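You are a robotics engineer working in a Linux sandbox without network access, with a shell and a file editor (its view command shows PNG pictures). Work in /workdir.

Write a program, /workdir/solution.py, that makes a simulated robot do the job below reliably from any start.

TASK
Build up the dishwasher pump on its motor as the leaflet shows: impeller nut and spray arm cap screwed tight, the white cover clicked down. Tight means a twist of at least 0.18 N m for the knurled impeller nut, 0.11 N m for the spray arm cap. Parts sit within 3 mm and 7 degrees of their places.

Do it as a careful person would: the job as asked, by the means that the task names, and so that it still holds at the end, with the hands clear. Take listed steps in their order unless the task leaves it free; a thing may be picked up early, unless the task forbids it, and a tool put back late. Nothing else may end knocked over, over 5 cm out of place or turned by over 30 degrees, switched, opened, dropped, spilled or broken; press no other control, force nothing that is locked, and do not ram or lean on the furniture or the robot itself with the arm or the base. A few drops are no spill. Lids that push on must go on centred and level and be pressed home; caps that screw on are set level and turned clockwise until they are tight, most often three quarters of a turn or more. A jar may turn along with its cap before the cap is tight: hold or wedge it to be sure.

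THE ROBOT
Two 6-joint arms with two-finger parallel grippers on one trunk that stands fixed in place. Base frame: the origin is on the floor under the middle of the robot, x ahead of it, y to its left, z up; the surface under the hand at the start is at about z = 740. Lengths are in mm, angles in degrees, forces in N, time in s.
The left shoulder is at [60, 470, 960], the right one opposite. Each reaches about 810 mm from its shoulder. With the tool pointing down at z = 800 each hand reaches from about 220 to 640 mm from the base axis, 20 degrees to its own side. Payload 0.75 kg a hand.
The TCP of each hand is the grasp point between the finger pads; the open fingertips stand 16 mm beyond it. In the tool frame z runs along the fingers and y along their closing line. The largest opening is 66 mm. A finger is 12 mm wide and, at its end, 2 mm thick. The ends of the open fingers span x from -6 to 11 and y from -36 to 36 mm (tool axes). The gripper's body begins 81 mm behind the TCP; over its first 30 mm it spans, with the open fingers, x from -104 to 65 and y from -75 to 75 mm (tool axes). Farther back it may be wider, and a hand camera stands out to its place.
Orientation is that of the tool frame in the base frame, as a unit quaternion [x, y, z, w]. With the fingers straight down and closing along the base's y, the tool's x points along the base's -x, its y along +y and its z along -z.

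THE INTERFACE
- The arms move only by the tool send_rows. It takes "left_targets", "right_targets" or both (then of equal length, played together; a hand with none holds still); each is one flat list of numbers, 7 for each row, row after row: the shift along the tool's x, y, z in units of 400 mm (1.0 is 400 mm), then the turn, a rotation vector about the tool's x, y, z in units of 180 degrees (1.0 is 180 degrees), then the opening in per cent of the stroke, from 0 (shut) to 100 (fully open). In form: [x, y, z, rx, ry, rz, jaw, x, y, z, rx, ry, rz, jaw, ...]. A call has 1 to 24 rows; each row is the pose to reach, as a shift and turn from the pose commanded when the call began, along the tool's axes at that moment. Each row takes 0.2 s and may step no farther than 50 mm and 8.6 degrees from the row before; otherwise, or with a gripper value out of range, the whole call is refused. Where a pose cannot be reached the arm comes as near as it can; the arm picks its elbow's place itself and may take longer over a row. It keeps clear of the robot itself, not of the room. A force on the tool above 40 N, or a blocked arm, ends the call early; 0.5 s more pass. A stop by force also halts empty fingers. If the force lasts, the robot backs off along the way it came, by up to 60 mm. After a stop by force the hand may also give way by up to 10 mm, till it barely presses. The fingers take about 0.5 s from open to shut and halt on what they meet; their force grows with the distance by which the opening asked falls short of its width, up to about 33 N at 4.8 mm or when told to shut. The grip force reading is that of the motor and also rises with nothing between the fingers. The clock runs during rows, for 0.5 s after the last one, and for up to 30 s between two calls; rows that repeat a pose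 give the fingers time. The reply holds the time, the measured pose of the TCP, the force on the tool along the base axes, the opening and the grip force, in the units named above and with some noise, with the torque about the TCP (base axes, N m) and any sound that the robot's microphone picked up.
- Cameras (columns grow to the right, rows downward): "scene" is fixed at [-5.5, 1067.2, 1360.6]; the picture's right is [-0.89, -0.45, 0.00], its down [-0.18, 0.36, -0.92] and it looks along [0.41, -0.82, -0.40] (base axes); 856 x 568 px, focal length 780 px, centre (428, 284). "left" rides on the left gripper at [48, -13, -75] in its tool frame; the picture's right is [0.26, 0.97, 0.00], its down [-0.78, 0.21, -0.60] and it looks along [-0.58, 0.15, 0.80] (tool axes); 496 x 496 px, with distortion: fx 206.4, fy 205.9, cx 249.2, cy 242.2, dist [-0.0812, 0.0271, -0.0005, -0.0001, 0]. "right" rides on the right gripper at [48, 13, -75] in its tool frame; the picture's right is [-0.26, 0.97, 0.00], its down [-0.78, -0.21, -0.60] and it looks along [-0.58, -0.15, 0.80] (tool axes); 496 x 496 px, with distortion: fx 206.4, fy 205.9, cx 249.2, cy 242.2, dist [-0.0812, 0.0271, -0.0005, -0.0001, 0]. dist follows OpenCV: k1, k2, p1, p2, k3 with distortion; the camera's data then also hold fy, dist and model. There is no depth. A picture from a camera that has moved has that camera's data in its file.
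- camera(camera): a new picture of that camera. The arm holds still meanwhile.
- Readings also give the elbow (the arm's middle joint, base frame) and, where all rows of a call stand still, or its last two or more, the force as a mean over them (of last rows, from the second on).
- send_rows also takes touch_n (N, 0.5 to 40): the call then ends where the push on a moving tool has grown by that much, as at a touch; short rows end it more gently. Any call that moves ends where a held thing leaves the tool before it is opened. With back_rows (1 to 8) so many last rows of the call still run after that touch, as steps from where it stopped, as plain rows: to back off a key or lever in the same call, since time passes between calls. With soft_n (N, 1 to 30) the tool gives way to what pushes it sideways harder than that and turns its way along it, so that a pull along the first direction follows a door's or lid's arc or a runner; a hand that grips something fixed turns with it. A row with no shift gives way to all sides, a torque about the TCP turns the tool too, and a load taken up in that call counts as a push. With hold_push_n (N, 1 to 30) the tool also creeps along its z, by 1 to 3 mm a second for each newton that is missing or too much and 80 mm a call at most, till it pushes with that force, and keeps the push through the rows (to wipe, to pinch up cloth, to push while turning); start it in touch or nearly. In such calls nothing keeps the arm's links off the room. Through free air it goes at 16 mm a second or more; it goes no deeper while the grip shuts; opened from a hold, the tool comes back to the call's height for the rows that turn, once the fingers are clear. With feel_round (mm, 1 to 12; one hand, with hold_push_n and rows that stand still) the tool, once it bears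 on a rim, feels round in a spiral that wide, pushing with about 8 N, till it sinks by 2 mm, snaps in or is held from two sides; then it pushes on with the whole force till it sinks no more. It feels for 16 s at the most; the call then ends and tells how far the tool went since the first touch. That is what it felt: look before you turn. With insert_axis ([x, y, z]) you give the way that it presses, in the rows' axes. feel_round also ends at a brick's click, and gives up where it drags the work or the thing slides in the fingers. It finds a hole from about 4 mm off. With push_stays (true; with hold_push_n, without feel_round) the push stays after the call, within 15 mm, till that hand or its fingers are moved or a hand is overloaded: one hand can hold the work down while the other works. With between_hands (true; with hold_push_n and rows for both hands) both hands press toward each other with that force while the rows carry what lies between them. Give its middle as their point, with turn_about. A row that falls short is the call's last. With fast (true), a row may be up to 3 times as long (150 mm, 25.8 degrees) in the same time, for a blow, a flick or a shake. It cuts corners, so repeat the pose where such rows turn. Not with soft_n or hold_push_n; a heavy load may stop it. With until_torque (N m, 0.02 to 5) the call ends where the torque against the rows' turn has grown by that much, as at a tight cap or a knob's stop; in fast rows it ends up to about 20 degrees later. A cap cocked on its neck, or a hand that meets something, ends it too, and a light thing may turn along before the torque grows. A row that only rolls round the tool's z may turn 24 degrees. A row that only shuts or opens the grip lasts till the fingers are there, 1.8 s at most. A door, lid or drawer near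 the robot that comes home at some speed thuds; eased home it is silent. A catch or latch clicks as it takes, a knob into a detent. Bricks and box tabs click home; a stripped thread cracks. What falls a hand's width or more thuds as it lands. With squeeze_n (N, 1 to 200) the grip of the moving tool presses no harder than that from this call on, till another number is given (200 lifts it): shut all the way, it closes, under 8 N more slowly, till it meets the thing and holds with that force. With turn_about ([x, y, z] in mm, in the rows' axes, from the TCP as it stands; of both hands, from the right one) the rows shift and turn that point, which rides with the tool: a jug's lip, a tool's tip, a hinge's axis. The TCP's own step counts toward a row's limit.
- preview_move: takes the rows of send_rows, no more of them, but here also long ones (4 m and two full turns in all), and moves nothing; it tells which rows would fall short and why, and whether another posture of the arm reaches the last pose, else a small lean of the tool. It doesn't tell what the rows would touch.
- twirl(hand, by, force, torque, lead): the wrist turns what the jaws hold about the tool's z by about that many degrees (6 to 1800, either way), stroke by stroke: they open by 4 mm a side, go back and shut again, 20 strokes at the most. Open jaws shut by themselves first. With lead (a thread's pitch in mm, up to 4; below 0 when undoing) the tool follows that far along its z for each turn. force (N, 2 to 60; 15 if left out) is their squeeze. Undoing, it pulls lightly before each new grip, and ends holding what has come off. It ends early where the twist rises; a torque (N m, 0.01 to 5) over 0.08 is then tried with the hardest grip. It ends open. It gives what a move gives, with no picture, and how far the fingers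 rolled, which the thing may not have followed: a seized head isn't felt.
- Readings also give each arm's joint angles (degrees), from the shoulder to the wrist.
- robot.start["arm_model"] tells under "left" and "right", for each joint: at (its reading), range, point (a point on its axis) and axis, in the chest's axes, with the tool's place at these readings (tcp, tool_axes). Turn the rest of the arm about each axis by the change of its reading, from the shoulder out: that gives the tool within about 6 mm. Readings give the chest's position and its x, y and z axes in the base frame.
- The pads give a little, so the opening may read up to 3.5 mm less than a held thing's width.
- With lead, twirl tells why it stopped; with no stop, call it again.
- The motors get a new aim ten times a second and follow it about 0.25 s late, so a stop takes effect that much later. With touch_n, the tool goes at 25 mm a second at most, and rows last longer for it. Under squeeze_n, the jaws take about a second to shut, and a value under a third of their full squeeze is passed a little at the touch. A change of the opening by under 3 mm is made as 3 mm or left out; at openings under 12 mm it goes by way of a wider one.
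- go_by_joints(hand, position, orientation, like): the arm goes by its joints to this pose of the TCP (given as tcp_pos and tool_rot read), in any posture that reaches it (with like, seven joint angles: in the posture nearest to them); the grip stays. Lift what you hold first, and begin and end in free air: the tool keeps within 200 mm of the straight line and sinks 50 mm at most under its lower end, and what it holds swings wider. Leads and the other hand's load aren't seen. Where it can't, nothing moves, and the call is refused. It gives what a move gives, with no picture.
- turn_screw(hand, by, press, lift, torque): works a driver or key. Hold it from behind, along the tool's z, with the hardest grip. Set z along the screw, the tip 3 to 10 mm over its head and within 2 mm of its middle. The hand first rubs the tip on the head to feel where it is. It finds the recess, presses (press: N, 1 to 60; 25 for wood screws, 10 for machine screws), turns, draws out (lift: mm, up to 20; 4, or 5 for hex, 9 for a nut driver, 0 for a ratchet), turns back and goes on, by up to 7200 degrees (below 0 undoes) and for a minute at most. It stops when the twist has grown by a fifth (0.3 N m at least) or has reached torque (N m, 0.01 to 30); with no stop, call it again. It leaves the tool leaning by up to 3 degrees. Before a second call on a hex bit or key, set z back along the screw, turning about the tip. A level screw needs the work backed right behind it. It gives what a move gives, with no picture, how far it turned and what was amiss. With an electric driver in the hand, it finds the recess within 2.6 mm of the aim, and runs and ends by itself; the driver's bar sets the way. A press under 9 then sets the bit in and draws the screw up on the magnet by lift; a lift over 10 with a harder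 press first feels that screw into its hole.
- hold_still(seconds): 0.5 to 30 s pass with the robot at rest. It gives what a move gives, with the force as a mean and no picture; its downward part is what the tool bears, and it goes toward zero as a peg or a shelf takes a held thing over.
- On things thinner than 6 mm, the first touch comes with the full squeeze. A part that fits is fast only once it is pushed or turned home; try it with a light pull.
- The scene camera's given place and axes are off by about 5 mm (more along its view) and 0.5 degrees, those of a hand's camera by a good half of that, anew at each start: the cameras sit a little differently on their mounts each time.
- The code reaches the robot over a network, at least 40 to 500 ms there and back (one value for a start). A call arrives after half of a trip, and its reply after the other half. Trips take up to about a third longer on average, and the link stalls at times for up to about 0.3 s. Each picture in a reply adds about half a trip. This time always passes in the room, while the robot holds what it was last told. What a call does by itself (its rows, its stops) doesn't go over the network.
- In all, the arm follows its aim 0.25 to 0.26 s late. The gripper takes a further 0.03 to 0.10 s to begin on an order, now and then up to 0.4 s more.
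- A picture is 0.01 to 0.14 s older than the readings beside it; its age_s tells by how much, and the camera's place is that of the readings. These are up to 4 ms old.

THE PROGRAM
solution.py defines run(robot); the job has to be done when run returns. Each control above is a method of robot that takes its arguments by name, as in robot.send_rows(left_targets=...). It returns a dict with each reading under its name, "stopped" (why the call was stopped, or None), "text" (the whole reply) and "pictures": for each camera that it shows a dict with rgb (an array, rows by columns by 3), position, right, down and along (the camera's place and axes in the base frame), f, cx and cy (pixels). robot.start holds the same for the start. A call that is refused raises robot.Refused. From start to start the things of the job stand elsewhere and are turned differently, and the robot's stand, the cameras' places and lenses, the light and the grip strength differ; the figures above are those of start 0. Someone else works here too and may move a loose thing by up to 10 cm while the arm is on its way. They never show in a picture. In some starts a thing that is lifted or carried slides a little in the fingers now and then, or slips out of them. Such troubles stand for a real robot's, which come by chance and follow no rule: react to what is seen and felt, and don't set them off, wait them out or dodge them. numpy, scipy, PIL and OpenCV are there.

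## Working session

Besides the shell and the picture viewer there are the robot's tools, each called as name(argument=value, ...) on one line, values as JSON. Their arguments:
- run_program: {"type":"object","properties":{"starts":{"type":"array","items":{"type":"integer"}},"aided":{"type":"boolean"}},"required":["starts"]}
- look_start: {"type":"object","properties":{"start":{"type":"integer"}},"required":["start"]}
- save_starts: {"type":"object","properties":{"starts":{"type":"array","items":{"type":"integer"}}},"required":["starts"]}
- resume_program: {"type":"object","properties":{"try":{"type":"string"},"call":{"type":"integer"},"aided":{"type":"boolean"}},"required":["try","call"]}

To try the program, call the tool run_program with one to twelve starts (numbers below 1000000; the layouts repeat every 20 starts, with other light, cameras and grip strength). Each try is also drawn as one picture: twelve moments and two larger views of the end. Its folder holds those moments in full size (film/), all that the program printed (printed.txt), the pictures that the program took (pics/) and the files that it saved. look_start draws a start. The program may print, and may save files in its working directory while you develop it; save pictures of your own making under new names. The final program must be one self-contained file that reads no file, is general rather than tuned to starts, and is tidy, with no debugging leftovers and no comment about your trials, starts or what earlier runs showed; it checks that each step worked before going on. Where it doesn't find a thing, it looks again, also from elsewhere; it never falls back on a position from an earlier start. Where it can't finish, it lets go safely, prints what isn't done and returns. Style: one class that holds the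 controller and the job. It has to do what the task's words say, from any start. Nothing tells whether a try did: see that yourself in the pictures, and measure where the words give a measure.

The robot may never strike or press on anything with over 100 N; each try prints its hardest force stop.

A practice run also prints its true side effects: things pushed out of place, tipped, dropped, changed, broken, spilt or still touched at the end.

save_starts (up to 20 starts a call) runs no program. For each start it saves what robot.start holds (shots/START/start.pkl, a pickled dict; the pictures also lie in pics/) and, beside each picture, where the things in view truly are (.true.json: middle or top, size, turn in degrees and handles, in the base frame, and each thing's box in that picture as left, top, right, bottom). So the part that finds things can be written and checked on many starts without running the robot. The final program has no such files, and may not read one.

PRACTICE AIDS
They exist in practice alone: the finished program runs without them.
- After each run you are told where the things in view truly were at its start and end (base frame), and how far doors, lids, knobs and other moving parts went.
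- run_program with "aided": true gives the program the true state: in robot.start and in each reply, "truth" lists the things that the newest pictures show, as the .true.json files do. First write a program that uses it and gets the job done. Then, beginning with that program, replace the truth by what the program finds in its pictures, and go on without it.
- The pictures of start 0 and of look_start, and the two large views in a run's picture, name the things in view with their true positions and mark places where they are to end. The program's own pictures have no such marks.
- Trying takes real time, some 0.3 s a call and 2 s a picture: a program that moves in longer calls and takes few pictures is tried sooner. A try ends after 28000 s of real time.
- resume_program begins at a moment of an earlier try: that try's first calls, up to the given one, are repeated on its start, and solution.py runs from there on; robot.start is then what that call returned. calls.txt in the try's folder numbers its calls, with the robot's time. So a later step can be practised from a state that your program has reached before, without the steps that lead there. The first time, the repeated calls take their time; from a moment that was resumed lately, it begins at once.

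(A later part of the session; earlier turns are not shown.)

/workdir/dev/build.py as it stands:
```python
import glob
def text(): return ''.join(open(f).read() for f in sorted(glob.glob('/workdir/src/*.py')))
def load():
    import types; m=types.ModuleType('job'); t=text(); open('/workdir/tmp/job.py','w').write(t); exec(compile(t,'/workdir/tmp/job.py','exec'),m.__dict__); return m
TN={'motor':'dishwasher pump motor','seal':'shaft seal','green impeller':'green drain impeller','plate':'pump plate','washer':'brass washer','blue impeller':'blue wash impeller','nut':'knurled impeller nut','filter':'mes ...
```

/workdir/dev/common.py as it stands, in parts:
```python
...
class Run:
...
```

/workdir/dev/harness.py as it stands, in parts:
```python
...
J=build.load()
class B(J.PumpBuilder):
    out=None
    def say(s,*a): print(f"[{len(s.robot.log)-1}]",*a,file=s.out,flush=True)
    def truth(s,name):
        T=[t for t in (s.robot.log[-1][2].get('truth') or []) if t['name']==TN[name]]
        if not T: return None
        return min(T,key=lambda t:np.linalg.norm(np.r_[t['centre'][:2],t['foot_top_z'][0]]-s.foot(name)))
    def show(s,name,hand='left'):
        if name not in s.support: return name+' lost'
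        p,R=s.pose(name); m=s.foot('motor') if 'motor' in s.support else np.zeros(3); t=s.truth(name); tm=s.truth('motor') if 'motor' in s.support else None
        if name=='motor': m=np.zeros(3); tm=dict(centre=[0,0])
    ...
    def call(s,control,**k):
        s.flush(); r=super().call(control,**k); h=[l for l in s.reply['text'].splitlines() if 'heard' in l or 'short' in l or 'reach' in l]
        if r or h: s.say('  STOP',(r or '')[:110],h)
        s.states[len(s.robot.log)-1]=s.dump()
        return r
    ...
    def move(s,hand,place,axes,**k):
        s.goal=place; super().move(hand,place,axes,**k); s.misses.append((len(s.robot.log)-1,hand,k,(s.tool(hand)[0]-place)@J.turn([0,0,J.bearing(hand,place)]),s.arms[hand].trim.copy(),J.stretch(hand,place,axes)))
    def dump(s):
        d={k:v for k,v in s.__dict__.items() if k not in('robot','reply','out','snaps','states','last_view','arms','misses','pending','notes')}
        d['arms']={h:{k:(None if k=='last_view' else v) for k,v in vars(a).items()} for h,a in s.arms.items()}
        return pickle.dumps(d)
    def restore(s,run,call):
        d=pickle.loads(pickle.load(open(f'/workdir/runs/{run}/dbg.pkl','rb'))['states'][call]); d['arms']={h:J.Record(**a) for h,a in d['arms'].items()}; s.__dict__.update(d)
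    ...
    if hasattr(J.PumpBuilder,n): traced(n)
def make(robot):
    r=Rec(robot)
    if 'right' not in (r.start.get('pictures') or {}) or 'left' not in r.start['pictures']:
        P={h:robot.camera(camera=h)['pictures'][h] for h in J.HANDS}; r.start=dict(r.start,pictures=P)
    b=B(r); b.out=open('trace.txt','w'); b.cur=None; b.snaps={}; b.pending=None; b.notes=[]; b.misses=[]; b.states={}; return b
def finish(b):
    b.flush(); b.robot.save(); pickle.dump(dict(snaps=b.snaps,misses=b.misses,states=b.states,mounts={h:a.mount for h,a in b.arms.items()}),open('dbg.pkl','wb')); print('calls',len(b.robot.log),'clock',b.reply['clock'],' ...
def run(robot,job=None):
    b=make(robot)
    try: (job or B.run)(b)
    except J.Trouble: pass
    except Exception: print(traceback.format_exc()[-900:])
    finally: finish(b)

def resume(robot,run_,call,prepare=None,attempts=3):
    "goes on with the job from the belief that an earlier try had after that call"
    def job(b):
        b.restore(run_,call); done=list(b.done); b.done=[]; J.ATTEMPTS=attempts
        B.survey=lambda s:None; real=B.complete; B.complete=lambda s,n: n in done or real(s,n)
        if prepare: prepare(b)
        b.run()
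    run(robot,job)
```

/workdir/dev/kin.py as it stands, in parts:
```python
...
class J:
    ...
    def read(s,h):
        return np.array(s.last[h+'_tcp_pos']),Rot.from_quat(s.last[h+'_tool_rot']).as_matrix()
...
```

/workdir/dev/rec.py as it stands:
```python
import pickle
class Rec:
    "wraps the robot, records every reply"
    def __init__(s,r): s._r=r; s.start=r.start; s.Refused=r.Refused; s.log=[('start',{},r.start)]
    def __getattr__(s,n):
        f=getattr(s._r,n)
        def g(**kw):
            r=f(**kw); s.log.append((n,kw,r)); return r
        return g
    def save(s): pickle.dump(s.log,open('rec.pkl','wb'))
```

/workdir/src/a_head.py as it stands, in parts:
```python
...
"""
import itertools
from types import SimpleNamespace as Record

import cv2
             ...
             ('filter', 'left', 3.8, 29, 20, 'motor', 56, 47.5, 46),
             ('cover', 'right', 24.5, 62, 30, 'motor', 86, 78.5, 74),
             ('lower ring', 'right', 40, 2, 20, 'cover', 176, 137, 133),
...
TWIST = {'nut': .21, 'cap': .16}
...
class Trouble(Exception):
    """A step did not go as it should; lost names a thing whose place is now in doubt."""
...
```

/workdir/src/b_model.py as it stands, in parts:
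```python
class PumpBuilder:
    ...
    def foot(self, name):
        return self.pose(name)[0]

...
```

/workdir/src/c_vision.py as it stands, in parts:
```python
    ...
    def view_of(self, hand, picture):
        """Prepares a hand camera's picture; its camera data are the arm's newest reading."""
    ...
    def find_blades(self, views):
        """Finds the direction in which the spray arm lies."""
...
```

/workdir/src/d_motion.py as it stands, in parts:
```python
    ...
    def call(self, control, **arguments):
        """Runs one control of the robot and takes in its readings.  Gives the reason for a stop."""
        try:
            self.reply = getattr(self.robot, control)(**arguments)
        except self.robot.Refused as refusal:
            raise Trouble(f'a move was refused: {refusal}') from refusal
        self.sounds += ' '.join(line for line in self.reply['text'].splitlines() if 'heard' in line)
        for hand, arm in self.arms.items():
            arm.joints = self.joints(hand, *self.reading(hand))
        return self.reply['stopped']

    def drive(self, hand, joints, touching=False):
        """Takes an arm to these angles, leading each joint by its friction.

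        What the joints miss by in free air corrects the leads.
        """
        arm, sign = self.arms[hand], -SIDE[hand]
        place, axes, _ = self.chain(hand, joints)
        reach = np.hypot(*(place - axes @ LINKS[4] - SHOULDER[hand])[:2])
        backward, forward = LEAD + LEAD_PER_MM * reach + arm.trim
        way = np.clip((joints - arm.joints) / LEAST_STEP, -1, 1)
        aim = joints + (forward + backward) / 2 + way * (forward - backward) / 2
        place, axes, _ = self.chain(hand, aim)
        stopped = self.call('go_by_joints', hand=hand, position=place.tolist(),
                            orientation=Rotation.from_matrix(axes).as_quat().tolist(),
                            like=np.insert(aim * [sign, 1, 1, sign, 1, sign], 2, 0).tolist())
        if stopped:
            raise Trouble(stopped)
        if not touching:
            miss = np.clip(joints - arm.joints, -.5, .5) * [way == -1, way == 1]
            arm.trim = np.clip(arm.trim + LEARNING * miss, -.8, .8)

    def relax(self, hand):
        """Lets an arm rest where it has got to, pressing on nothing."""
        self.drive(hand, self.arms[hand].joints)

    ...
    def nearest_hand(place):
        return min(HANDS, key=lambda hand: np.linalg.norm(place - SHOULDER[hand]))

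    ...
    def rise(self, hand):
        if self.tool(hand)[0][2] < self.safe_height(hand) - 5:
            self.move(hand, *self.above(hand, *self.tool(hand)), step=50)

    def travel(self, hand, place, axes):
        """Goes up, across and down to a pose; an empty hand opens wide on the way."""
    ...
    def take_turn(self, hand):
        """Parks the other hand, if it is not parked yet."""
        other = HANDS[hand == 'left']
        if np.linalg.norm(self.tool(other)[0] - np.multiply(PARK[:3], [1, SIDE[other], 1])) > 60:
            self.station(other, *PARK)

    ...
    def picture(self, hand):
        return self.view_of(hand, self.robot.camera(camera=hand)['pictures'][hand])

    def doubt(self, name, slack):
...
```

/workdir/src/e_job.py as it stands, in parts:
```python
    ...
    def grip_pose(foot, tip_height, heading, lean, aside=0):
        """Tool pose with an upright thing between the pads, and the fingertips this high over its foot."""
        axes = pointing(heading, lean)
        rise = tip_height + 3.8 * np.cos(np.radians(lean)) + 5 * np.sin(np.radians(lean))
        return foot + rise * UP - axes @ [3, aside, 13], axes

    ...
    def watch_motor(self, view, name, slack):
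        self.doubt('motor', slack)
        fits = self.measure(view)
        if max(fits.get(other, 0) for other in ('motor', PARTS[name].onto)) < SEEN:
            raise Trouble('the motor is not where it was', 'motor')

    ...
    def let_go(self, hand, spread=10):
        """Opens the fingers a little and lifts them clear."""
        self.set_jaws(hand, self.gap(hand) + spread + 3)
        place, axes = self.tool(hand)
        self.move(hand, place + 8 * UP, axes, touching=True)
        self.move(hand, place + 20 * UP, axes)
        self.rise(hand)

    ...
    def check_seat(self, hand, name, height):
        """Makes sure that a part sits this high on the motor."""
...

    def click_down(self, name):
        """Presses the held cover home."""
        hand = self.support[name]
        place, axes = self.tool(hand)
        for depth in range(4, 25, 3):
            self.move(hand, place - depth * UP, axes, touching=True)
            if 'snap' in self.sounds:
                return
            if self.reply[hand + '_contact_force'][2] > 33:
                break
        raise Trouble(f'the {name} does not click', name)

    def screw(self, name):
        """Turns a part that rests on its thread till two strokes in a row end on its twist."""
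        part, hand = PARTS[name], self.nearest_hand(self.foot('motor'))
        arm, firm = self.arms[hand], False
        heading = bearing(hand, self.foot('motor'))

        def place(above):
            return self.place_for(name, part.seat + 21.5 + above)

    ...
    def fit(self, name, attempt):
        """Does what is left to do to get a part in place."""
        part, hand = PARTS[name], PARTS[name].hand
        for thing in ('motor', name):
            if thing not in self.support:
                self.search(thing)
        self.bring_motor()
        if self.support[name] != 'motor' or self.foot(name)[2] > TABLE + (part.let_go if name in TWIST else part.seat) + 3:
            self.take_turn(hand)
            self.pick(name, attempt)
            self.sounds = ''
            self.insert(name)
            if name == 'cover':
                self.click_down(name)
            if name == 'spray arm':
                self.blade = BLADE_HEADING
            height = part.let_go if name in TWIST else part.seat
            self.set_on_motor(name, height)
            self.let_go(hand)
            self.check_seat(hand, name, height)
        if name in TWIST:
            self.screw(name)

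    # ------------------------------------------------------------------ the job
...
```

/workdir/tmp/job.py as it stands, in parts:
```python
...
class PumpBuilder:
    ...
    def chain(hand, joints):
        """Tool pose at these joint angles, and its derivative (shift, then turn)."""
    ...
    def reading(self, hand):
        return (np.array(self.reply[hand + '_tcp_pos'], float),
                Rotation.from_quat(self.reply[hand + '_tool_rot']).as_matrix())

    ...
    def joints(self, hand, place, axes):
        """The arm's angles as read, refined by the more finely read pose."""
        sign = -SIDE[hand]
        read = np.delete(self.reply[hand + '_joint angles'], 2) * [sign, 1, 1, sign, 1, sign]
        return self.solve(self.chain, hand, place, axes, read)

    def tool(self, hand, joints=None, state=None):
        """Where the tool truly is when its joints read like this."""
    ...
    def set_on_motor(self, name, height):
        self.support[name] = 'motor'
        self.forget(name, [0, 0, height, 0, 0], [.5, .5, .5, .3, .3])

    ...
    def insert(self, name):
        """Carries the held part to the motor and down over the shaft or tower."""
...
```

```bash
cd /workdir && python - <<'E'
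s=open('dev/harness.py').read()
a=s.index("def make(robot):"); b=s.index("def finish(b):")
s=s[:a]+'''def make(robot,call=None):
    r=Rec(robot)
    if call is None: b=B(r)
    else: r.log=[('-',{},{})]*call+r.log; b=B.__new__(B); b.robot=r; b.reply=r.start
    b.out=open('trace.txt','w'); b.cur=None; b.snaps={}; b.pending=None; b.notes=[]; b.misses=[]; b.states={}; return b
'''+s[b:]
s=s.replace("def run(robot,job=None):\n    b=make(robot)","def run(robot,job=None,call=None):\n    b=make(robot,call)")
a=s.index("def resume(")
s=s[:a]+'''def resume(robot,run_,call,prepare=None,attempts=3,done=(),state=None):
    "goes on with the job from the belief that an earlier try had after that call"
    def job(b):
        b.restore(run_,state or call); skip=list(b.done)+list(done); b.done=[]; J.ATTEMPTS=attempts; b.states[call]=b.dump()
        B.survey=lambda s:None; real=B.complete; B.complete=lambda s,n: n in skip or real(s,n)
        if prepare: prepare(b)
        b.run()
    run(robot,job,call)
'''
open('dev/harness.py','w').write(s)
E
cat > solution.py <<'E'
import sys; sys.path.insert(0,'/workdir/dev')
import harness
def run(robot): harness.resume(robot,'028_start8',403,None,2,['nut'],36)
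E
```

```text
(no output)
```

resume_program(try="028_start8", call=403, aided=true)

```text
start 8: the program ran to its end; ended at 646 s after 202 calls; force stops 0; side effects: none; picture: runs/029_start8/film.png
truly, at the start (base frame, mm): dishwasher pump motor middle [372.0, 11.0, 801.0], turned -97.0 degrees; shaft seal middle [321.0, 179.0, 748.0], turned -92.0 degrees; green drain impeller middle [391.0, 270.0, 758.0], turned -63.0 degrees; pump plate middle [366.0, 398.0, 750.0], turned -50.0 degrees; brass washer middle [391.0, 177.0, 748.0], turned -92.0 degrees; blue wash impeller middle [476.0, 205.0, 754.0], turned -92.0 degrees; mesh filter middle [510.0, 354.0, 766.0], turned -92.0 degrees; red bearing ring middle [373.0, -165.0, 748.0], turned -91.0 degrees; red bearing ring middle [322.0, -278.0, 748.0], turned 25.0 degrees; spray arm middle [399.0, -351.0, 753.0], turned -1.0 degrees; knurled impeller nut middle [556.0, 203.0, 750.0], turned -92.0 degrees; pump cover middle [482.0, -208.0, 795.0], turned -91.0 degrees; spray arm cap middle [292.0, -204.0, 757.0], turned -91.0 degrees; spray arm tray middle [401.0, -266.0, 746.0], turned -91.0 degrees; wide pump tray middle [439.0, 291.0, 746.0], turned -92.0 degrees; pump leaflet middle [720.0, -2.0, 873.0], turned -90.0 degrees
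truly, at the end (base frame, mm): dishwasher pump motor middle [372.0, 11.0, 801.0], turned -97.0 degrees; pump plate middle [371.0, 12.0, 816.0], turned -93.0 degrees; blue wash impeller middle [371.0, 12.0, 842.0], turned -115.0 degrees; mesh filter middle [372.0, 11.0, 809.0], turned -133.0 degrees; red bearing ring middle [373.0, -165.0, 748.0], turned -91.0 degrees; red bearing ring middle [322.0, -278.0, 748.0], turned 25.0 degrees; spray arm middle [399.0, -351.0, 753.0], turned -1.0 degrees; knurled impeller nut middle [372.0, 11.0, 858.0], turned -134.0 degrees; pump cover middle [482.0, -208.0, 795.0], turned -92.0 degrees; spray arm cap middle [292.0, -204.0, 757.0], turned -91.0 degrees; spray arm tray middle [401.0, -266.0, 746.0], turned -91.0 degrees; wide pump tray middle [439.0, 291.0, 746.0], turned -92.0 degrees; ginger tin middle [385.0, -735.0, 778.0], turned -95.0 degrees; nutmeg tin middle [465.0, -735.0, 778.0], turned -84.0 degrees; swivel spout middle [650.0, 555.0, 792.0], turned -90.0 degrees
507 cover: the cover does not click
579 cover: the cover does not click
Not done: cover, lower ring, spray arm, upper ring, cap
calls 606 clock 646.1 cpu 5
```

```bash
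cd /workdir && cat runs/029_start8/trace.txt | cut -c1-150; grep -n -i "snap" src/*.py; python - <<'E'
import pickle
L=pickle.load(open('/workdir/runs/029_start8/rec.pkl','rb'))
for i in range(498,508):
    r=L[i][2]; print(i,L[i][0],r.get('right_tcp_pos'),r.get('right_contact_force'),[l for l in r['text'].splitlines() if 'heard' in l or 'sound' in l])
E
```

```text
[403] pick filter 0
[403] close_on left head -14 lean 8
[408]   139.1 343.8 5.3 t0.1 (138 343 4 t0) .74 m.00 g65.9 Fz1
[413]   139.2 343.9 5.3 t0.1 (138 343 4 t0) .69 m.00 g24.2 Fz1
[420]    shut 2.6 tool miss [ 1.  -0.2  1.1] F [-0.5, -0.9, 1.0]
[423]   139.7 343.3 40.1 t0.0 (139 343 39 t0) .62 m.00 g2.6 Fz-3
[431]   -0.1 -0.3 141.9 t0.4 (0 0 140 t0) .62 m.61 g2.6 Fz-1
[433]   0.5 0.4 127.2 t0.0 (0 1 126 t0) .65 m.59 g2.6 Fz-1 ->128
[439]   -0.3 0.5 64.3 t0.2 (-1 1 63 t0) .62 m.54 g2.6 Fz1 ->65
[441]   0.5 0.2 58.9 t0.2 (0 0 57 t0) .65 m.66 g2.6 Fz-1 ->59
[443]   1.1 -1.2 55.3 t0.5 (1 -1 53 t1) .62 m.65 g2.6 Fz0 ->54
[445]   -0.3 0.1 48.4 t0.1 (0 0 47 t1) .48 m.64 g2.6 Fz-0 ->49
[447]   0.1 0.6 47.0 t0.2 (0 1 46 t0) .54 m.68 g2.6 Fz-0 ->48
[453] check_seat left filter 46
[456]   0.7 0.2 46.9 t0.1 (0 0 46 t0) .73 m.56 g65.9 Fz-0
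[460] pick cover 0
[460] close_on right head 32 lean 8
[464]   110.2 -219.0 5.5 t0.1 (110 -219 4 t0) .67 m.37 g65.9 Fz0
[469]   110.1 -218.9 5.5 t0.1 (110 -219 4 t0) .61 m.00 g44.0 Fz2
[476]    shut 24.8 tool miss [ 0.3  0.5 -0.4] F [1.6, 1.6, 0.7]
[479]   110.3 -217.9 38.0 t0.3 (110 -218 37 t0) .56 m.00 g24.8 Fz-3
[486]   -0.5 -0.4 143.2 t0.5 (-1 0 141 t1) .54 m.65 g24.8 Fz-2
[488]   0.2 -0.5 127.8 t0.1 (0 0 126 t0) .57 m.66 g24.8 Fz0 ->129
[492]   -0.2 -0.5 94.3 t0.1 (-1 0 92 t0) .58 m.71 g24.8 Fz-0 ->95
[494]   0.0 -0.3 87.5 t0.1 (-1 0 86 t0) .56 m.71 g24.8 Fz1 ->89
[496]   0.5 0.4 85.7 t0.1 (0 1 84 t0) .56 m.72 g24.8 Fz-0 ->84
[498]   0.1 -0.1 78.1 t0.1 (-1 0 76 t0) .55 m.73 g24.8 Fz0 ->79
[500]   -0.1 -0.2 79.1 t0.2 (-1 0 77 t0) .56 m.73 g24.8 Fz-3 ->78
[500] click_down cover
[507] TROUBLE the cover does not click
[507] put_back cover
[527] search cover
[531]   110.4 -220.0 6.0 t0.2 (110 -219 4 t0) .71 m.48 g65.8 Fz-1
[531] found 110.4 -220.0 6.0 t0.2 (110 -219 4 t0)
[531] pick cover 1
[531] close_on right head 32 lean 8
[533]   109.8 -220.0 5.8 t0.1 (110 -219 4 t0) .67 m.32 g65.8 Fz0
[538]   109.7 -219.9 5.6 t0.1 (110 -219 4 t0) .61 m.00 g44.8 Fz2
[545]    shut 24.8 tool miss [ 0.3 -0.2 -0.6] F [-1.3, -1.5, 0.0]
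[548]   109.9 -220.7 38.6 t0.4 (110 -220 37 t0) .57 m.00 g24.8 Fz-3
[555]   -0.6 0.3 145.2 t0.4 (-1 1 142 t1) .54 m.63 g24.8 Fz-3
[558]   0.5 -0.3 128.7 t0.3 (0 0 126 t1) .57 m.65 g24.8 Fz-0 ->129
[562]   0.1 -0.4 95.3 t0.2 (0 0 93 t0) .57 m.70 g24.8 Fz-0 ->95
[564]   -0.4 -0.6 87.5 t0.1 (-1 0 85 t0) .57 m.70 g24.8 Fz-1 ->89
[566]   -0.6 -1.0 83.4 t0.4 (-1 0 81 t1) .57 m.71 g24.8 Fz-0 ->84
[568]   1.1 0.5 82.0 t0.2 (0 1 80 t0) .53 m.70 g24.8 Fz0 ->79
[570]   0.5 -0.2 79.1 t0.1 (0 0 77 t0) .54 m.71 g24.8 Fz-0 ->79
[572]   -0.1 0.2 79.2 t0.2 (-1 0 77 t0) .55 m.71 g24.8 Fz0 ->78
[572] click_down cover
[579] TROUBLE the cover does not click
[579] put_back cover
src/e_job.py:241:            if 'snap' in self.sounds:
498 camera None None []
499 go_by_joints [375.1, 12.3, 896.1] [0.6, -0.6, -3.3] []
500 camera None None []
501 go_by_joints [375.3, 12.8, 894.5] [0.7, 0.1, 5.9] []
502 go_by_joints [375.6, 13.2, 894.4] [0.1, 0.5, 13.4] []
503 go_by_joints [376.0, 13.4, 894.1] [0.8, -0.2, 14.8] []
504 go_by_joints [376.2, 13.8, 893.8] [-0.7, 0.0, 16.1] []
505 go_by_joints [376.1, 14.2, 893.6] [-0.5, -2.2, 17.9] []
506 go_by_joints [376.2, 14.3, 893.6] [-3.3, -3.6, 18.1] []
507 go_by_joints [376.4, 14.5, 893.6] [-3.5, -5.5, 21.9] []
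```

```bash
cd /workdir && python - <<'E'
import pickle
L=pickle.load(open('/workdir/runs/029_start8/rec.pkl','rb'))
for i in list(range(497,512))+list(range(571,583)):
    r=L[i][2]; t=[(t['centre'],t['foot_top_z'],t['tilt']) for t in r.get('truth') or [] if 'cover' in t['name']]
    print(i,L[i][0],[round(x,1) for x in L[i][1].get('position',[])],r.get('right_tcp_pos'),r.get('right_contact_force'),r.get('right_finger_gap'),t)
print(L[507][2]['text'][:1500])
L=pickle.load(open('/workdir/runs/014_start8/rec.pkl','rb'))
for i,l in enumerate(L):
    if 'snap' in l[2].get('text',''):
        for j in range(i-8,i+3):
            r=L[j][2]; t=[(t['centre'],t['foot_top_z'],t['tilt']) for t in r.get('truth') or [] if 'cover' in t['name']]
            print(j,L[j][0],str(L[j][1])[:150],r.get('right_tcp_pos'),r.get('right_contact_force'),r.get('left_contact_force'),t)
        print([x for x in l[2]['text'].splitlines() if 'snap' in x])
E
```

```text
497 go_by_joints [376.2, 13.4, 900.7] [375.2, 12.2, 895.8] [0.5, 0.2, 0.0] 24.8 [([372.0, 11.0, 868.0], [817.0, 919.0], 0)]
498 camera [] None None None [([371.0, 11.0, 867.0], [816.0, 918.0], 0)]
499 go_by_joints [377.3, 15.5, 924.9] [375.1, 12.3, 896.1] [0.6, -0.6, -3.3] 24.8 [([371.0, 11.0, 868.0], [817.0, 919.0], 0)]
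500 camera [] None None None [([371.0, 11.0, 868.0], [817.0, 920.0], 0)]
501 go_by_joints [376.2, 13.4, 896.8] [375.3, 12.8, 894.5] [0.7, 0.1, 5.9] 24.8 [([372.0, 12.0, 866.0], [815.0, 917.0], 0)]
502 go_by_joints [375.2, 14.0, 893.8] [375.6, 13.2, 894.4] [0.1, 0.5, 13.4] 24.8 [([372.0, 12.0, 866.0], [815.0, 917.0], 0)]
503 go_by_joints [375.2, 14.1, 890.8] [376.0, 13.4, 894.1] [0.8, -0.2, 14.8] 24.8 [([372.0, 12.0, 866.0], [815.0, 918.0], 0)]
504 go_by_joints [374.9, 14.3, 887.8] [376.2, 13.8, 893.8] [-0.7, 0.0, 16.1] 24.8 [([372.0, 13.0, 866.0], [814.0, 918.0], 1)]
505 go_by_joints [375.5, 13.9, 884.8] [376.1, 14.2, 893.6] [-0.5, -2.2, 17.9] 24.8 [([372.0, 13.0, 866.0], [813.0, 918.0], 1)]
506 go_by_joints [375.6, 13.8, 881.8] [376.2, 14.3, 893.6] [-3.3, -3.6, 18.1] 24.8 [([372.0, 13.0, 866.0], [813.0, 918.0], 1)]
507 go_by_joints [375.5, 13.9, 878.8] [376.4, 14.5, 893.6] [-3.5, -5.5, 21.9] 24.8 [([373.0, 13.0, 866.0], [813.0, 918.0], 1)]
508 go_by_joints [378.2, 17.1, 963.9] [376.9, 14.9, 927.1] [-0.6, 1.0, -2.5] 24.8 [([373.0, 13.0, 899.0], [847.0, 952.0], 2)]
509 go_by_joints [378.7, 15.7, 973.6] [376.9, 14.2, 960.0] [-4.1, -5.9, -3.0] 24.8 [([373.0, 13.0, 932.0], [879.0, 985.0], 2)]
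510 go_by_joints [414.5, -60.9, 990.7] [414.2, -59.7, 963.1] [3.3, 5.1, 0.0] 24.8 [([410.0, -61.0, 935.0], [882.0, 988.0], 2)]
511 go_by_joints [449.7, -134.7, 991.5] [448.8, -133.4, 966.5] [3.6, 4.5, -1.1] 24.8 [([444.0, -134.0, 938.0], [885.0, 992.0], 2)]
571 go_by_joints [377.2, 15.9, 910.8] [375.8, 13.4, 896.3] [0.4, 1.2, 0.0] 24.8 [([371.0, 11.0, 868.0], [817.0, 920.0], 0)]
572 camera [] None None None [([371.0, 11.0, 868.0], [817.0, 919.0], 0)]
573 go_by_joints [376.6, 14.9, 898.5] [376.1, 13.8, 894.5] [0.9, -0.1, 6.0] 24.8 [([372.0, 12.0, 866.0], [815.0, 917.0], 0)]
574 go_by_joints [375.4, 15.8, 895.5] [376.3, 14.1, 894.4] [-0.1, -0.2, 13.1] 24.8 [([372.0, 12.0, 866.0], [815.0, 917.0], 0)]
575 go_by_joints [375.4, 15.8, 892.5] [376.5, 14.6, 894.0] [-0.3, -1.7, 15.2] 24.8 [([372.0, 13.0, 866.0], [814.0, 918.0], 1)]
576 go_by_joints [375.8, 15.6, 889.5] [376.5, 14.6, 893.9] [-0.7, -1.2, 16.0] 24.8 [([372.0, 13.0, 866.0], [814.0, 918.0], 1)]
577 go_by_joints [377.0, 16.7, 888.8] [376.6, 14.7, 894.0] [-5.1, -9.0, 10.7] 24.8 [([372.0, 13.0, 866.0], [814.0, 918.0], 1)]
578 go_by_joints [376.1, 15.4, 883.5] [377.1, 15.3, 893.6] [-2.8, -3.6, 18.9] 24.8 [([373.0, 13.0, 866.0], [813.0, 918.0], 1)]
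579 go_by_joints [375.7, 15.6, 880.5] [377.1, 15.4, 893.6] [-4.0, -6.2, 20.6] 24.8 [([373.0, 13.0, 866.0], [813.0, 918.0], 1)]
580 go_by_joints [378.3, 17.9, 965.7] [377.1, 15.6, 929.5] [-0.1, 0.5, -1.9] 24.8 [([373.0, 13.0, 902.0], [849.0, 954.0], 1)]
581 go_by_joints [379.0, 16.4, 976.4] [377.5, 15.5, 964.1] [-3.8, -4.8, -2.3] 24.8 [([373.0, 13.0, 936.0], [884.0, 988.0], 1)]
582 go_by_joints [415.1, -60.1, 992.3] [413.7, -58.8, 964.4] [3.8, 4.9, -1.0] 24.8 [([409.0, -61.0, 937.0], [883.0, 990.0], 2)]
clock: 553.7
left_tcp_pos: [293.0, 424.0, 995.4]
left_tool_rot: [0.103, 0.981, -0.001, 0.163]
left_contact_force: [0.1, 0.2, -0.2]
left_wrist_torque: [0.02, -0.01, 0.01]
left_finger_gap: 65.9
left_grasp_force: 0.1
left_joint angles: [13.0, -34.6, 0.0, 135.4, -2.5, 60.5, 1.9]
left_elbow: [-57.9, 497.1, 1240.9]
right_tcp_pos: [376.4, 14.5, 893.6]
right_tool_rot: [-0.502, 0.861, 0.002, 0.081]
right_contact_force: [-3.5, -5.5, 21.9]
right_wrist_torque: [-0.23, 0.26, -0.01]
right_finger_gap: 24.8
right_grasp_force: 30.7
right_joint angles: [58.3, 44.5, 0.0, 53.4, -4.3, 73.9, -1.3]
right_elbow: [193.0, -255.0, 1131.9]
chest position: [-0.2, -0.1, 960.0]
chest axes: [[1.0, 0.0, 0.0004], [0.0, 1.0, 0.0002], [-0.0004, -0.0002, 1.0]]Traceback (most recent call last):
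  File "<stdin>", line 7, in <module>
FileNotFoundError: [Errno 2] No such file or directory: '/workdir/runs/014_start8/rec.pkl'
```

```bash
cd /workdir && ls runs/014_start8 | head; grep -n -i -B14 -A4 "snap" runs/014_start8/printed.txt | cut -c1-220 | head -60; sed -n 295,310p runs/014_start8/calls.txt | cut -c1-150; grep -n "def " dev/ex.py
```

```text
calls.txt
film
film.png
log.pkl
pics
printed.txt
solution.py
5-  [425.3  44.6 849.3] gap 2.9 16.1 F [1.7, -2.7, -1.9] filter [371.0, 13.0] z[799.0, 849.0] tilt2 yaw-132.0
6-  [425.9  41.8 850. ] gap 2.9 15.7 F [4.5, -6.2, -0.7] filter [372.0, 9.0] z[801.0, 848.0] tilt1 yaw-132.0
7-  [423.9  45.8 833.3] gap 2.9 16.8 F [6.6, -5.4, -1.2] filter [371.0, 11.0] z[786.0, 832.0] tilt0 yaw-130.0
8-  [424.7  43.4 834.2] gap 2.9 16.1 F [4.8, -5.8, -0.6] filter [371.0, 10.0] z[786.0, 833.0] tilt1 yaw-131.0
9-  [425.1  43.6 833.1] gap 2.9 16.8 F [4.8, -4.5, 5.8] filter [371.0, 10.0] z[786.0, 831.0] tilt0 yaw-131.0
10-  [425.2  43.5 833.1] gap 14.7 0.0 F [-0.5, -0.3, 0.2] filter [371.0, 10.0] z[786.0, 831.0] tilt0 yaw-131.0 motor [372.0, 10.0] z[740.0, 863.0] tilt0 yaw-96.0
11-  [ 483.2 -208.1  894.9] gap 25.0 23.5 F [0.7, -0.4, -3.2] cover [477.0, -212.0] z[794.0, 899.0] tilt1 yaw-92.0
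12-  [367.4   2.5 968.6] gap 25.0 23.5 F [0.3, -1.2, -1.6] cover [363.0, -1.0] z[867.0, 972.0] tilt2 yaw-67.0
13-  [373.1   7.1 933. ] gap 25.0 23.5 F [0.7, 1.7, -2.0] cover [370.0, 4.0] z[830.0, 939.0] tilt3 yaw-67.0
14-  [374.2  11.2 927.9] gap 25.0 23.2 F [-0.4, 0.5, -3.1] cover [369.0, 5.0] z[824.0, 931.0] tilt2 yaw-67.0
15-  [375.6  14.  918.8] gap 25.0 23.7 F [0.0, -0.5, -1.1] cover [371.0, 8.0] z[817.0, 920.0] tilt0 yaw-67.0
16-  [378.3  17.1 923.5] gap 25.0 23.6 F [1.7, 1.7, -0.3] cover [374.0, 13.0] z[821.0, 926.0] tilt1 yaw-67.0
17-  [377.5  16.6 920.5] gap 25.0 23.2 F [1.4, 0.5, 5.0] cover [373.0, 12.0] z[819.0, 921.0] tilt0 yaw-67.0
18-  [377.2  16.6 916.2] gap 25.0 23.5 F [-2.8, -4.4, 16.4] cover [372.0, 11.0] z[814.0, 918.0] tilt1 yaw-67.0
19:SND  1.0, 0.0001], [-0.0003, -0.0001, 1.0]]|heard: snap
20-  [377.6  16.9 906.9] gap 25.0 23.7 F [-4.1, -7.0, 20.6] cover [372.0, 10.0] z[814.0, 916.0] tilt0 yaw-67.0
21:['heard: snap']
22-  [377.8  17.3 898.4] gap 25.0 24.0 F [0.8, 1.4, 25.7] cover [372.0, 10.0] z[814.0, 916.0] tilt0 yaw-67.0
23-STOP stopped in row 7 (right hand): the force on the tool passed its limit at 41 N (the readings are from after the stop); the commanded pose is now the measured one
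24-Traceback (most recent call last):
25-  File "<frozen runpy>", line 203, in _run_module_as_main
295 449.3 s send_rows
296 449.5 s camera
297 450.9 s send_rows
298 452.1 s send_rows
299 453.3 s send_rows
300 454.4 s send_rows
301 455.7 s send_rows
302 456.8 s send_rows
303 457.0 s camera
304 458.6 s send_rows
305 460.6 s send_rows
306 462.9 s send_rows
307 465.4 s send_rows
308 467.9 s send_rows
309 470.0 s send_rows
6:def rv(v): return Rot.from_rotvec(v,degrees=True).as_matrix()
7:def fkt(h,q,th):
9:def ikt(h,p,R,th):
12:    def __init__(s,robot):
15:    def tp(s,h): return fkt(h,s.q(h),s.th[h])
16:    def sync(s,h):
18:    def send(s,h,poses,jaw=None,**kw):
32:    def line(s,h,p,R,step=20,jaw=None,hold=1,**kw):
44:    def to(s,h,p,R,tol=.8,n=3,**kw):
51:    def grip(s,h,jaw,hold=1,**kw): s.send(h,[s.cmd[h]]*hold,jaw,**kw)
52:    def T(s,name,k=0):
55:    def foot(s,name,k=0):
57:    def st(s,name,k=0):
59:    def info(s,h,*names):
62:def pick(j,h,name,dia,tip,k=0,sq=15):
68:def place(j,h,name,top,depth,release=True,k=0,m=None):
80:def extra(r): return [l for l in r['text'].split('\n') if not l.startswith(('chest','left','right','clock','truth'))]
81:def spin(j,h,c,r0,r1,dz=0,jaw=None,step=15,ex=0,**kw):
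```

```bash
cd /workdir/dev && export OMP_NUM_THREADS=1 && cat > t8.py <<'E'
from common import *
from scipy.spatial.transform import Rotation as Ro
R=Run('029_start8'); b=R.b; L=R.L
X=[];Y=[]
for i in range(404,len(L)):
    n,k,r=L[i]
    if n!='go_by_joints': continue
    h=k['hand']; b.reply=r; q=b.joints(h,*b.reading(h)); sg=-J.SIDE[h]
    aim=np.delete(k['like'],2)*[sg,1,1,sg,1,sg]
    Jm=b.chain(h,q)[2]  # per degree: mm, deg
    tau=-(np.degrees(Jm[:3]).T@np.array(r[h+'_contact_force'])/1000+Jm[3:].T@np.array(r[h+'_wrist_torque']))
    X.append(aim-q);Y.append(tau)
    if 497<=i<=508 or 573<=i<=580: print(i,aim-q,tau)
E
python t8.py
```

```text
497 [-0.03 -0.36 -0.21  0.03 -0.08 -0.16] [ 0.18 -0.05  0.02  0.05  0.01  0.  ]
499 [-0.06 -2.68 -0.31  0.13 -0.12 -0.21] [ 0.49 -1.71 -0.91  0.13  0.08 -0.02]
501 [-0.02 -0.21 -0.02 -0.07 -0.19 -0.06] [ 0.34  3.15  1.73  0.23 -0.05 -0.  ]
502 [ 0.11  0.    0.13 -0.13 -0.3  -0.1 ] [-0.08  7.47  4.16  0.14  0.15 -0.01]
503 [ 0.12  0.1   0.47 -0.06 -0.63 -0.13] [0.45 8.22 4.51 0.36 0.09 0.02]
504 [ 0.12  0.43  0.34  0.05 -0.47 -0.05] [-0.3   8.99  4.85  0.07  0.08 -0.02]
505 [ 0.03  0.76  0.24  0.01 -0.39 -0.  ] [ 0.47  9.9   5.01  0.31 -0.23 -0.01]
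506 [ 0.04  0.85  0.65 -0.06 -0.89  0.  ] [-0.45  9.88  4.48  0.02 -0.7   0.  ]
507 [ 0.04  1.01  0.91 -0.01 -1.21  0.14] [ 0.05 11.9   5.25  0.18 -0.99 -0.  ]
508 [-0.03 -3.27 -0.64  0.12  0.14 -0.15] [-0.6  -1.35 -0.63 -0.27  0.12 -0.02]
573 [ 0.01 -0.6   0.41  0.01 -0.65 -0.03] [ 0.54  3.38  1.92  0.32  0.11 -0.05]
574 [ 0.18 -0.35  0.48 -0.05 -0.72 -0.05] [ 0.01  7.23  3.85  0.19 -0.04  0.02]
575 [ 0.16  0.1   0.11 -0.   -0.27 -0.08] [ 0.4   8.36  4.22  0.36 -0.24  0.02]
576 [ 0.07  0.56 -0.22  0.11 -0.04 -0.  ] [ 0.06  8.81  4.52  0.22 -0.18  0.  ]
577 [-0.    0.65 -0.2   0.21 -0.56  0.07] [ 0.37  5.33  0.85  0.17 -1.92  0.02]
578 [ 0.01  0.79  0.42  0.22 -0.66  0.06] [-0.23 10.3   4.74  0.13 -0.7   0.03]
579 [ 0.08  1.19  0.23  0.14 -0.56  0.07] [-0.01 11.09  4.62  0.2  -1.19  0.05]
580 [-0.   -3.04 -0.96  0.06  0.4  -0.15] [-0.18 -1.   -0.46 -0.09  0.1  -0.03]
```

```bash
cd /workdir && python - <<'E'
s=open('src/e_job.py').read()
a=s.index("    def click_down(self, name):"); b=s.index("    def screw(self, name):")
s=s[:a]+'''    def click_down(self, name):
        """Presses the held cover home, giving way to side forces."""
        hand = self.support[name]
        place, axes = self.tool(hand)
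        for _ in range(20):
            force = self.reply[hand + '_contact_force']
            if 'snap' in self.sounds or force[2] > 35:
                break
            place = place + [.1 * force[0], .1 * force[1], -3]
            self.move(hand, place, axes, touching=True)
        if 'snap' not in self.sounds:
            raise Trouble(f'the {name} does not click', name)

'''+s[b:]
open('src/e_job.py','w').write(s)
E
cat > solution.py <<'E'
import sys; sys.path.insert(0,'/workdir/dev')
import harness
def job(b):
    b.restore('029_start8',499); b.cur='cover'; call=b.call
    def c(*a,**k):
        r=call(*a,**k); t=b.truth('cover'); print(len(b.robot.log)-1,b.reply['right_tcp_pos'],b.reply['right_contact_force'],t and (t['centre'],t['foot_top_z']),b.sounds); return r
    b.call=c
    b.click_down('cover'); b.set_on_motor('cover',74); b.let_go('right'); b.check_seat('right','cover',74)
def run(robot): harness.run(robot,job,499)
E
```

```text
(no output)
```

resume_program(try="029_start8", call=499, aided=true)

```text
start 8: the program ran to its end; ended at 548 s after 1 calls; force stops 0; side effects: washer cover is still touched; picture: runs/030_start8/film.png
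truly, at the start (base frame, mm): dishwasher pump motor middle [372.0, 11.0, 801.0], turned -97.0 degrees; shaft seal middle [321.0, 179.0, 748.0], turned -92.0 degrees; green drain impeller middle [391.0, 270.0, 758.0], turned -63.0 degrees; pump plate middle [366.0, 398.0, 750.0], turned -50.0 degrees; brass washer middle [391.0, 177.0, 748.0], turned -92.0 degrees; blue wash impeller middle [476.0, 205.0, 754.0], turned -92.0 degrees; mesh filter middle [510.0, 354.0, 766.0], turned -92.0 degrees; red bearing ring middle [373.0, -165.0, 748.0], turned -91.0 degrees; red bearing ring middle [322.0, -278.0, 748.0], turned 25.0 degrees; spray arm middle [399.0, -351.0, 753.0], turned -1.0 degrees; knurled impeller nut middle [556.0, 203.0, 750.0], turned -92.0 degrees; pump cover middle [482.0, -208.0, 795.0], turned -91.0 degrees; spray arm cap middle [292.0, -204.0, 757.0], turned -91.0 degrees; spray arm tray middle [401.0, -266.0, 746.0], turned -91.0 degrees; wide pump tray middle [439.0, 291.0, 746.0], turned -92.0 degrees; pump leaflet middle [720.0, -2.0, 873.0], turned -90.0 degrees
truly, at the end (base frame, mm): dishwasher pump motor middle [372.0, 11.0, 801.0], turned -97.0 degrees; pump plate middle [371.0, 12.0, 816.0], turned -93.0 degrees; blue wash impeller middle [371.0, 11.0, 842.0], turned -115.0 degrees; mesh filter middle [372.0, 11.0, 809.0], turned -133.0 degrees; red bearing ring middle [322.0, -278.0, 748.0], turned 25.0 degrees; spray arm middle [399.0, -351.0, 753.0], turned -1.0 degrees; knurled impeller nut middle [372.0, 11.0, 858.0], turned -134.0 degrees; pump cover middle [372.0, 12.0, 866.0], turned -66.0 degrees; spray arm cap middle [292.0, -204.0, 757.0], turned -91.0 degrees; spray arm tray middle [401.0, -266.0, 746.0], turned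 -91.0 degrees; wide pump tray middle [439.0, 291.0, 746.0], turned -92.0 degrees; pump leaflet middle [720.0, -2.0, 873.0], turned -90.0 degrees; swivel spout middle [650.0, 555.0, 792.0], turned -90.0 degrees
                    ^^^^^^^^^^^^^^^^^^^^^^^^^^^^^^^^^^^^^^^^^^^^^^^^^^^^^^^^^^^^^^^^^^^^^^^^^
  File "/workdir/tmp/job.py", line 739, in drive
    stopped = self.call('go_by_joints', hand=hand, position=place.tolist(),
                        orientation=Rotation.from_matrix(axes).as_quat().tolist(),
                        like=np.insert(aim * [sign, 1, 1, sign, 1, sign], 2, 0).tolist())
  File "solution.py", line 6, in c
    r=call(*a,**k); t=b.truth('cover'); print(len(b.robot.log)-1,b.reply['right_tcp_pos'],b.reply['right_contact_force'],t and (t['centre'],t['foot_top_z']),b.sounds); return r
  File "/workdir/dev/harness.py", line 37, in call
    s.states[len(s.robot.log)-1]=s.dump()
                                 ~~~~~~^^
  File "/workdir/dev/harness.py", line 49, in dump
    return pickle.dumps(d)
           ~~~~~~~~~~~~^^^
AttributeError: Can't get local object 'job.<locals>.c'

calls 501 clock 547.9 cpu 0
```

```bash
cd /workdir && python - <<'E'
s=open('dev/harness.py').read()
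s=s.replace("        s.states[len(s.robot.log)-1]=s.dump()\n","        s.states[len(s.robot.log)-1]=s.dump()\n        if s.verbose and s.cur:\n            hd=k.get('hand') or ('left' if 'left_targets' in k else 'right'); t=s.truth(s.cur); s.say('      ',control[:4],s.reply[hd+'_tcp_pos'],s.reply[hd+'_contact_force'],s.reply[hd+'_wrist_torque'],s.gap(hd),t and (t['centre'],t['foot_top_z'],t['tilt'],t['yaw']))\n")
s=s.replace("    out=None\n","    out=None; verbose=False\n")
open('dev/harness.py','w').write(s)
E
cat > solution.py <<'E'
import sys; sys.path.insert(0,'/workdir/dev')
import harness
def job(b):
    b.restore('029_start8',499); b.cur='cover'; harness.B.verbose=True
    b.click_down('cover'); b.set_on_motor('cover',74); b.let_go('right'); b.check_seat('right','cover',74)
def run(robot): harness.run(robot,job,499)
E
```

```text
(no output)
```

resume_program(try="029_start8", call=499, aided=true)

```text
start 8: the program ran to its end; ended at 562 s after 16 calls; force stops 0; side effects: none; picture: runs/031_start8/film.png
truly, at the start (base frame, mm): dishwasher pump motor middle [372.0, 11.0, 801.0], turned -97.0 degrees; shaft seal middle [321.0, 179.0, 748.0], turned -92.0 degrees; green drain impeller middle [391.0, 270.0, 758.0], turned -63.0 degrees; pump plate middle [366.0, 398.0, 750.0], turned -50.0 degrees; brass washer middle [391.0, 177.0, 748.0], turned -92.0 degrees; blue wash impeller middle [476.0, 205.0, 754.0], turned -92.0 degrees; mesh filter middle [510.0, 354.0, 766.0], turned -92.0 degrees; red bearing ring middle [373.0, -165.0, 748.0], turned -91.0 degrees; red bearing ring middle [322.0, -278.0, 748.0], turned 25.0 degrees; spray arm middle [399.0, -351.0, 753.0], turned -1.0 degrees; knurled impeller nut middle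 [556.0, 203.0, 750.0], turned -92.0 degrees; pump cover middle [482.0, -208.0, 795.0], turned -91.0 degrees; spray arm cap middle [292.0, -204.0, 757.0], turned -91.0 degrees; spray arm tray middle [401.0, -266.0, 746.0], turned -91.0 degrees; wide pump tray middle [439.0, 291.0, 746.0], turned -92.0 degrees; pump leaflet middle [720.0, -2.0, 873.0], turned -90.0 degrees
truly, at the end (base frame, mm): dishwasher pump motor middle [372.0, 11.0, 801.0], turned -97.0 degrees; pump plate middle [371.0, 11.0, 816.0], turned -93.0 degrees; mesh filter middle [372.0, 11.0, 809.0], turned -133.0 degrees; red bearing ring middle [373.0, -165.0, 748.0], turned -91.0 degrees; red bearing ring middle [322.0, -278.0, 748.0], turned 25.0 degrees; spray arm middle [399.0, -351.0, 753.0], turned -1.0 degrees; pump cover middle [372.0, 11.0, 865.0], turned -66.0 degrees; spray arm cap middle [292.0, -204.0, 757.0], turned -91.0 degrees; wide pump tray middle [439.0, 291.0, 746.0], turned -92.0 degrees; spray arm tray middle [401.0, -266.0, 746.0], turned -91.0 degrees; pump leaflet middle [720.0, -2.0, 873.0], turned -90.0 degrees; swivel spout middle [650.0, 555.0, 792.0], turned -90.0 degrees; nylon bearing ring middle [555.0, 655.0, 744.0], turned -90.0 degrees
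calls 516 clock 561.4 cpu 1
```

```bash
cd /workdir && cat runs/031_start8/trace.txt | cut -c1-170
```

```text
[499] click_down cover
[500]        go_b [375.8, 12.5, 894.5] [0.4, 0.2, 5.9] [-0.08, 0.03, 0.02] 24.8 ([372.0, 11.0, 866.0], [815.0, 917.0], 0, -66.0)
[501]        go_b [375.9, 13.0, 894.3] [0.5, 0.0, 11.7] [-0.17, 0.32, -0.02] 24.8 ([372.0, 12.0, 866.0], [815.0, 917.0], 0, -66.0)
[502]        go_b [376.1, 13.5, 894.2] [-1.2, -0.4, 14.8] [-0.29, 0.16, -0.03] 24.8 ([372.0, 12.0, 866.0], [815.0, 918.0], 0, -66.0)
[503]        go_b [376.3, 13.9, 893.9] [-0.1, -0.2, 15.5] [-0.26, 0.16, -0.02] 24.8 ([372.0, 13.0, 866.0], [814.0, 918.0], 1, -66.0)
[504]        go_b [376.2, 14.1, 893.9] [-1.0, -1.2, 17.3] [-0.29, 0.14, -0.02] 24.8 ([372.0, 13.0, 866.0], [814.0, 918.0], 1, -66.0)
[505]        go_b [376.3, 14.4, 893.8] [-1.2, -3.1, 19.5] [-0.26, 0.2, 0.03] 24.8 ([373.0, 13.0, 866.0], [813.0, 918.0], 1, -66.0)
[506]        go_b [376.3, 14.5, 893.8] [-2.5, -3.6, 20.5] [-0.24, 0.2, -0.04] 24.8 ([373.0, 13.0, 866.0], [813.0, 918.0], 1, -66.0)
[507]   STOP  ['heard: snap']
[507]        go_b [376.0, 14.0, 893.4] [-4.4, -6.3, 21.8] [-0.06, 0.16, -0.03] 24.8 ([372.0, 12.0, 865.0], [813.0, 917.0], 1, -66.0)
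[508]        go_b [375.2, 12.9, 893.0] [-2.7, -5.2, -3.9] [0.1, -0.15, 0.05] 24.8 ([372.0, 11.0, 865.0], [814.0, 916.0], 0, -66.0)
[509]        send [375.7, 12.9, 893.3] [-0.5, 0.0, -0.1] [-0.1, 0.02, -0.01] 37.8 ([372.0, 11.0, 865.0], [814.0, 916.0], 0, -66.0)
[510]        go_b [375.8, 12.9, 901.3] [0.7, -0.1, -2.6] [0.03, -0.04, 0.01] 37.8 ([372.0, 11.0, 865.0], [814.0, 916.0], 0, -66.0)
[511]        go_b [376.2, 13.3, 913.7] [0.1, -1.1, -1.6] [0.07, -0.03, 0.01] 37.8 ([372.0, 11.0, 865.0], [814.0, 916.0], 0, -66.0)
[512]        go_b [376.2, 13.8, 955.6] [0.9, 1.4, -1.5] [0.04, -0.03, -0.03] 37.8 ([372.0, 11.0, 865.0], [814.0, 916.0], 0, -66.0)
[512] check_seat right cover 74
[513]        go_b [376.2, 13.8, 956.7] [3.5, 2.8, 1.1] [-0.04, 0.04, -0.03] 37.8 ([372.0, 11.0, 865.0], [814.0, 916.0], 0, -66.0)
[514]        send [376.6, 13.4, 956.8] [-1.8, -2.0, -1.2] [0.08, -0.03, 0.02] 65.8 ([372.0, 11.0, 865.0], [814.0, 916.0], 0, -66.0)
[515]   0.2 0.2 74.8 t0.4 (0 0 74 t0) .59 m.68 g65.8 Fz-1
```

```bash
cd /workdir && python - <<'E'
s=open('src/e_job.py').read()
a=s.index("    def click_down(self, name):"); b=s.index("    def screw(self, name):")
s=s[:a]+'''    def click_down(self):
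        """Presses the cover home with a fingertip on each side of its tower, unless it is home."""
        if self.clicked:
            return
        hand = self.nearest_hand(self.foot('motor'))
        self.take_turn(hand)
        self.travel(hand, *self.grip_pose(self.foot('cover'), 135, self.blade, 0))
        view = self.picture(hand)
        self.watch_motor(view, 'cap', 4)
        if self.support.get('spray arm') == 'motor':
            self.find_blades([view])
        place, axes = self.grip_pose(self.foot('cover'), 62, self.blade, 0)
        self.move(hand, place, axes, step=25)
        for _ in range(22):
            force = self.reply[hand + '_contact_force']
            if self.clicked or force[2] > 35:
                break
            place = place + [.15 * force[0] * (force[2] > 8), .15 * force[1] * (force[2] > 8), -3]
            self.move(hand, place, axes, touching=True)
        self.relax(hand)
        self.rise(hand)
        if not self.clicked:
            raise Trouble('the cover does not click', 'cover')

'''+s[b:]
s=s.replace('''            self.sounds = ''
            self.insert(name)
            if name == 'cover':
                self.click_down(name)
''','''            self.insert(name)
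''')
s=s.replace('''        if name in TWIST:
            self.screw(name)
''','''        if 'cover' in (name, *self.done):
            self.click_down()
        if name in TWIST:
            self.screw(name)
''')
open('src/e_job.py','w').write(s)
s=open('src/b_model.py').read()
s=s.replace("        self.sounds = ''\n","        self.clicked = False        # whether the cover is heard to be home\n")
open('src/b_model.py','w').write(s)
s=open('src/d_motion.py').read()
s=s.replace('''        self.sounds += ' '.join(line for line in self.reply['text'].splitlines() if 'heard' in line)
''','''        self.listen(self.reply)
''')
s=s.replace('''    def drive(self, hand''','''    def listen(self, reply):
        """The cover snaps as it goes home, and pops as it comes off."""
        for sound in re.findall(r'snap|pop', reply['text'].partition('heard')[2]):
            self.clicked = sound == 'snap'

    def drive(self, hand''')
s=s.replace('''        return self.view_of(hand, self.robot.camera(camera=hand)['pictures'][hand])
''','''        reply = self.robot.camera(camera=hand)
        self.listen(reply)
        return self.view_of(hand, reply['pictures'][hand])
''')
open('src/d_motion.py','w').write(s)
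s=open('src/a_head.py').read()
s=s.replace("import itertools\n","import itertools\nimport re\n")
s=s.replace("'motor', 86, 78.5, 74)","'motor', 86, 77.5, 74)")
open('src/a_head.py','w').write(s)
E
grep -n -i "pop" runs/01[4-6]*/printed.txt | cut -c1-250 | head -5
cat > solution.py <<'E'
import sys; sys.path.insert(0,'/workdir/dev')
import harness
def prep(b):
    b.clicked=False; b.set_on_motor('cover',74); b.cur='cover'; b.let_go('right'); b.check_seat('right','cover',74)
def run(robot): harness.resume(robot,'029_start8',499,prep,2)
E
```

```text
runs/015_start8/printed.txt:8:SND 0.0], [0.0, 1.0, 0.0], [0.0, 0.0, 1.0]]|heard: pop
```

resume_program(try="029_start8", call=499, aided=true)

```text
start 8: the program ran to its end; ended at 833 s after 294 calls; force stops 0; side effects: none; picture: runs/032_start8/film.png
truly, at the start (base frame, mm): dishwasher pump motor middle [372.0, 11.0, 801.0], turned -97.0 degrees; shaft seal middle [321.0, 179.0, 748.0], turned -92.0 degrees; green drain impeller middle [391.0, 270.0, 758.0], turned -63.0 degrees; pump plate middle [366.0, 398.0, 750.0], turned -50.0 degrees; brass washer middle [391.0, 177.0, 748.0], turned -92.0 degrees; blue wash impeller middle [476.0, 205.0, 754.0], turned -92.0 degrees; mesh filter middle [510.0, 354.0, 766.0], turned -92.0 degrees; red bearing ring middle [373.0, -165.0, 748.0], turned -91.0 degrees; red bearing ring middle [322.0, -278.0, 748.0], turned 25.0 degrees; spray arm middle [399.0, -351.0, 753.0], turned -1.0 degrees; knurled impeller nut middle [556.0, 203.0, 750.0], turned -92.0 degrees; pump cover middle [482.0, -208.0, 795.0], turned -91.0 degrees; spray arm cap middle [292.0, -204.0, 757.0], turned -91.0 degrees; spray arm tray middle [401.0, -266.0, 746.0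], turned -91.0 degrees; wide pump tray middle [439.0, 291.0, 746.0], turned -92.0 degrees; pump leaflet middle [720.0, -2.0, 873.0], turned -90.0 degrees
truly, at the end (base frame, mm): dishwasher pump motor middle [372.0, 11.0, 801.0], turned -97.0 degrees; mesh filter middle [372.0, 11.0, 809.0], turned -133.0 degrees; spray arm middle [371.0, 11.0, 889.0], turned 15.0 degrees; pump cover middle [372.0, 11.0, 865.0], turned -66.0 degrees; spray arm tray middle [401.0, -266.0, 746.0], turned -91.0 degrees; wide pump tray middle [439.0, 291.0, 746.0], turned -92.0 degrees; ginger tin middle [385.0, -735.0, 778.0], turned -95.0 degrees; nutmeg tin middle [465.0, -735.0, 778.0], turned -84.0 degrees; swivel spout middle [650.0, 555.0, 792.0], turned -90.0 degrees; nylon bearing ring middle [555.0, 655.0, 744.0], turned -90.0 degrees
754 cap: the motor is not where it was
790 cap: the motor is nowhere to be seen
Not done: cap
calls 794 clock 833.1 cpu 14
```

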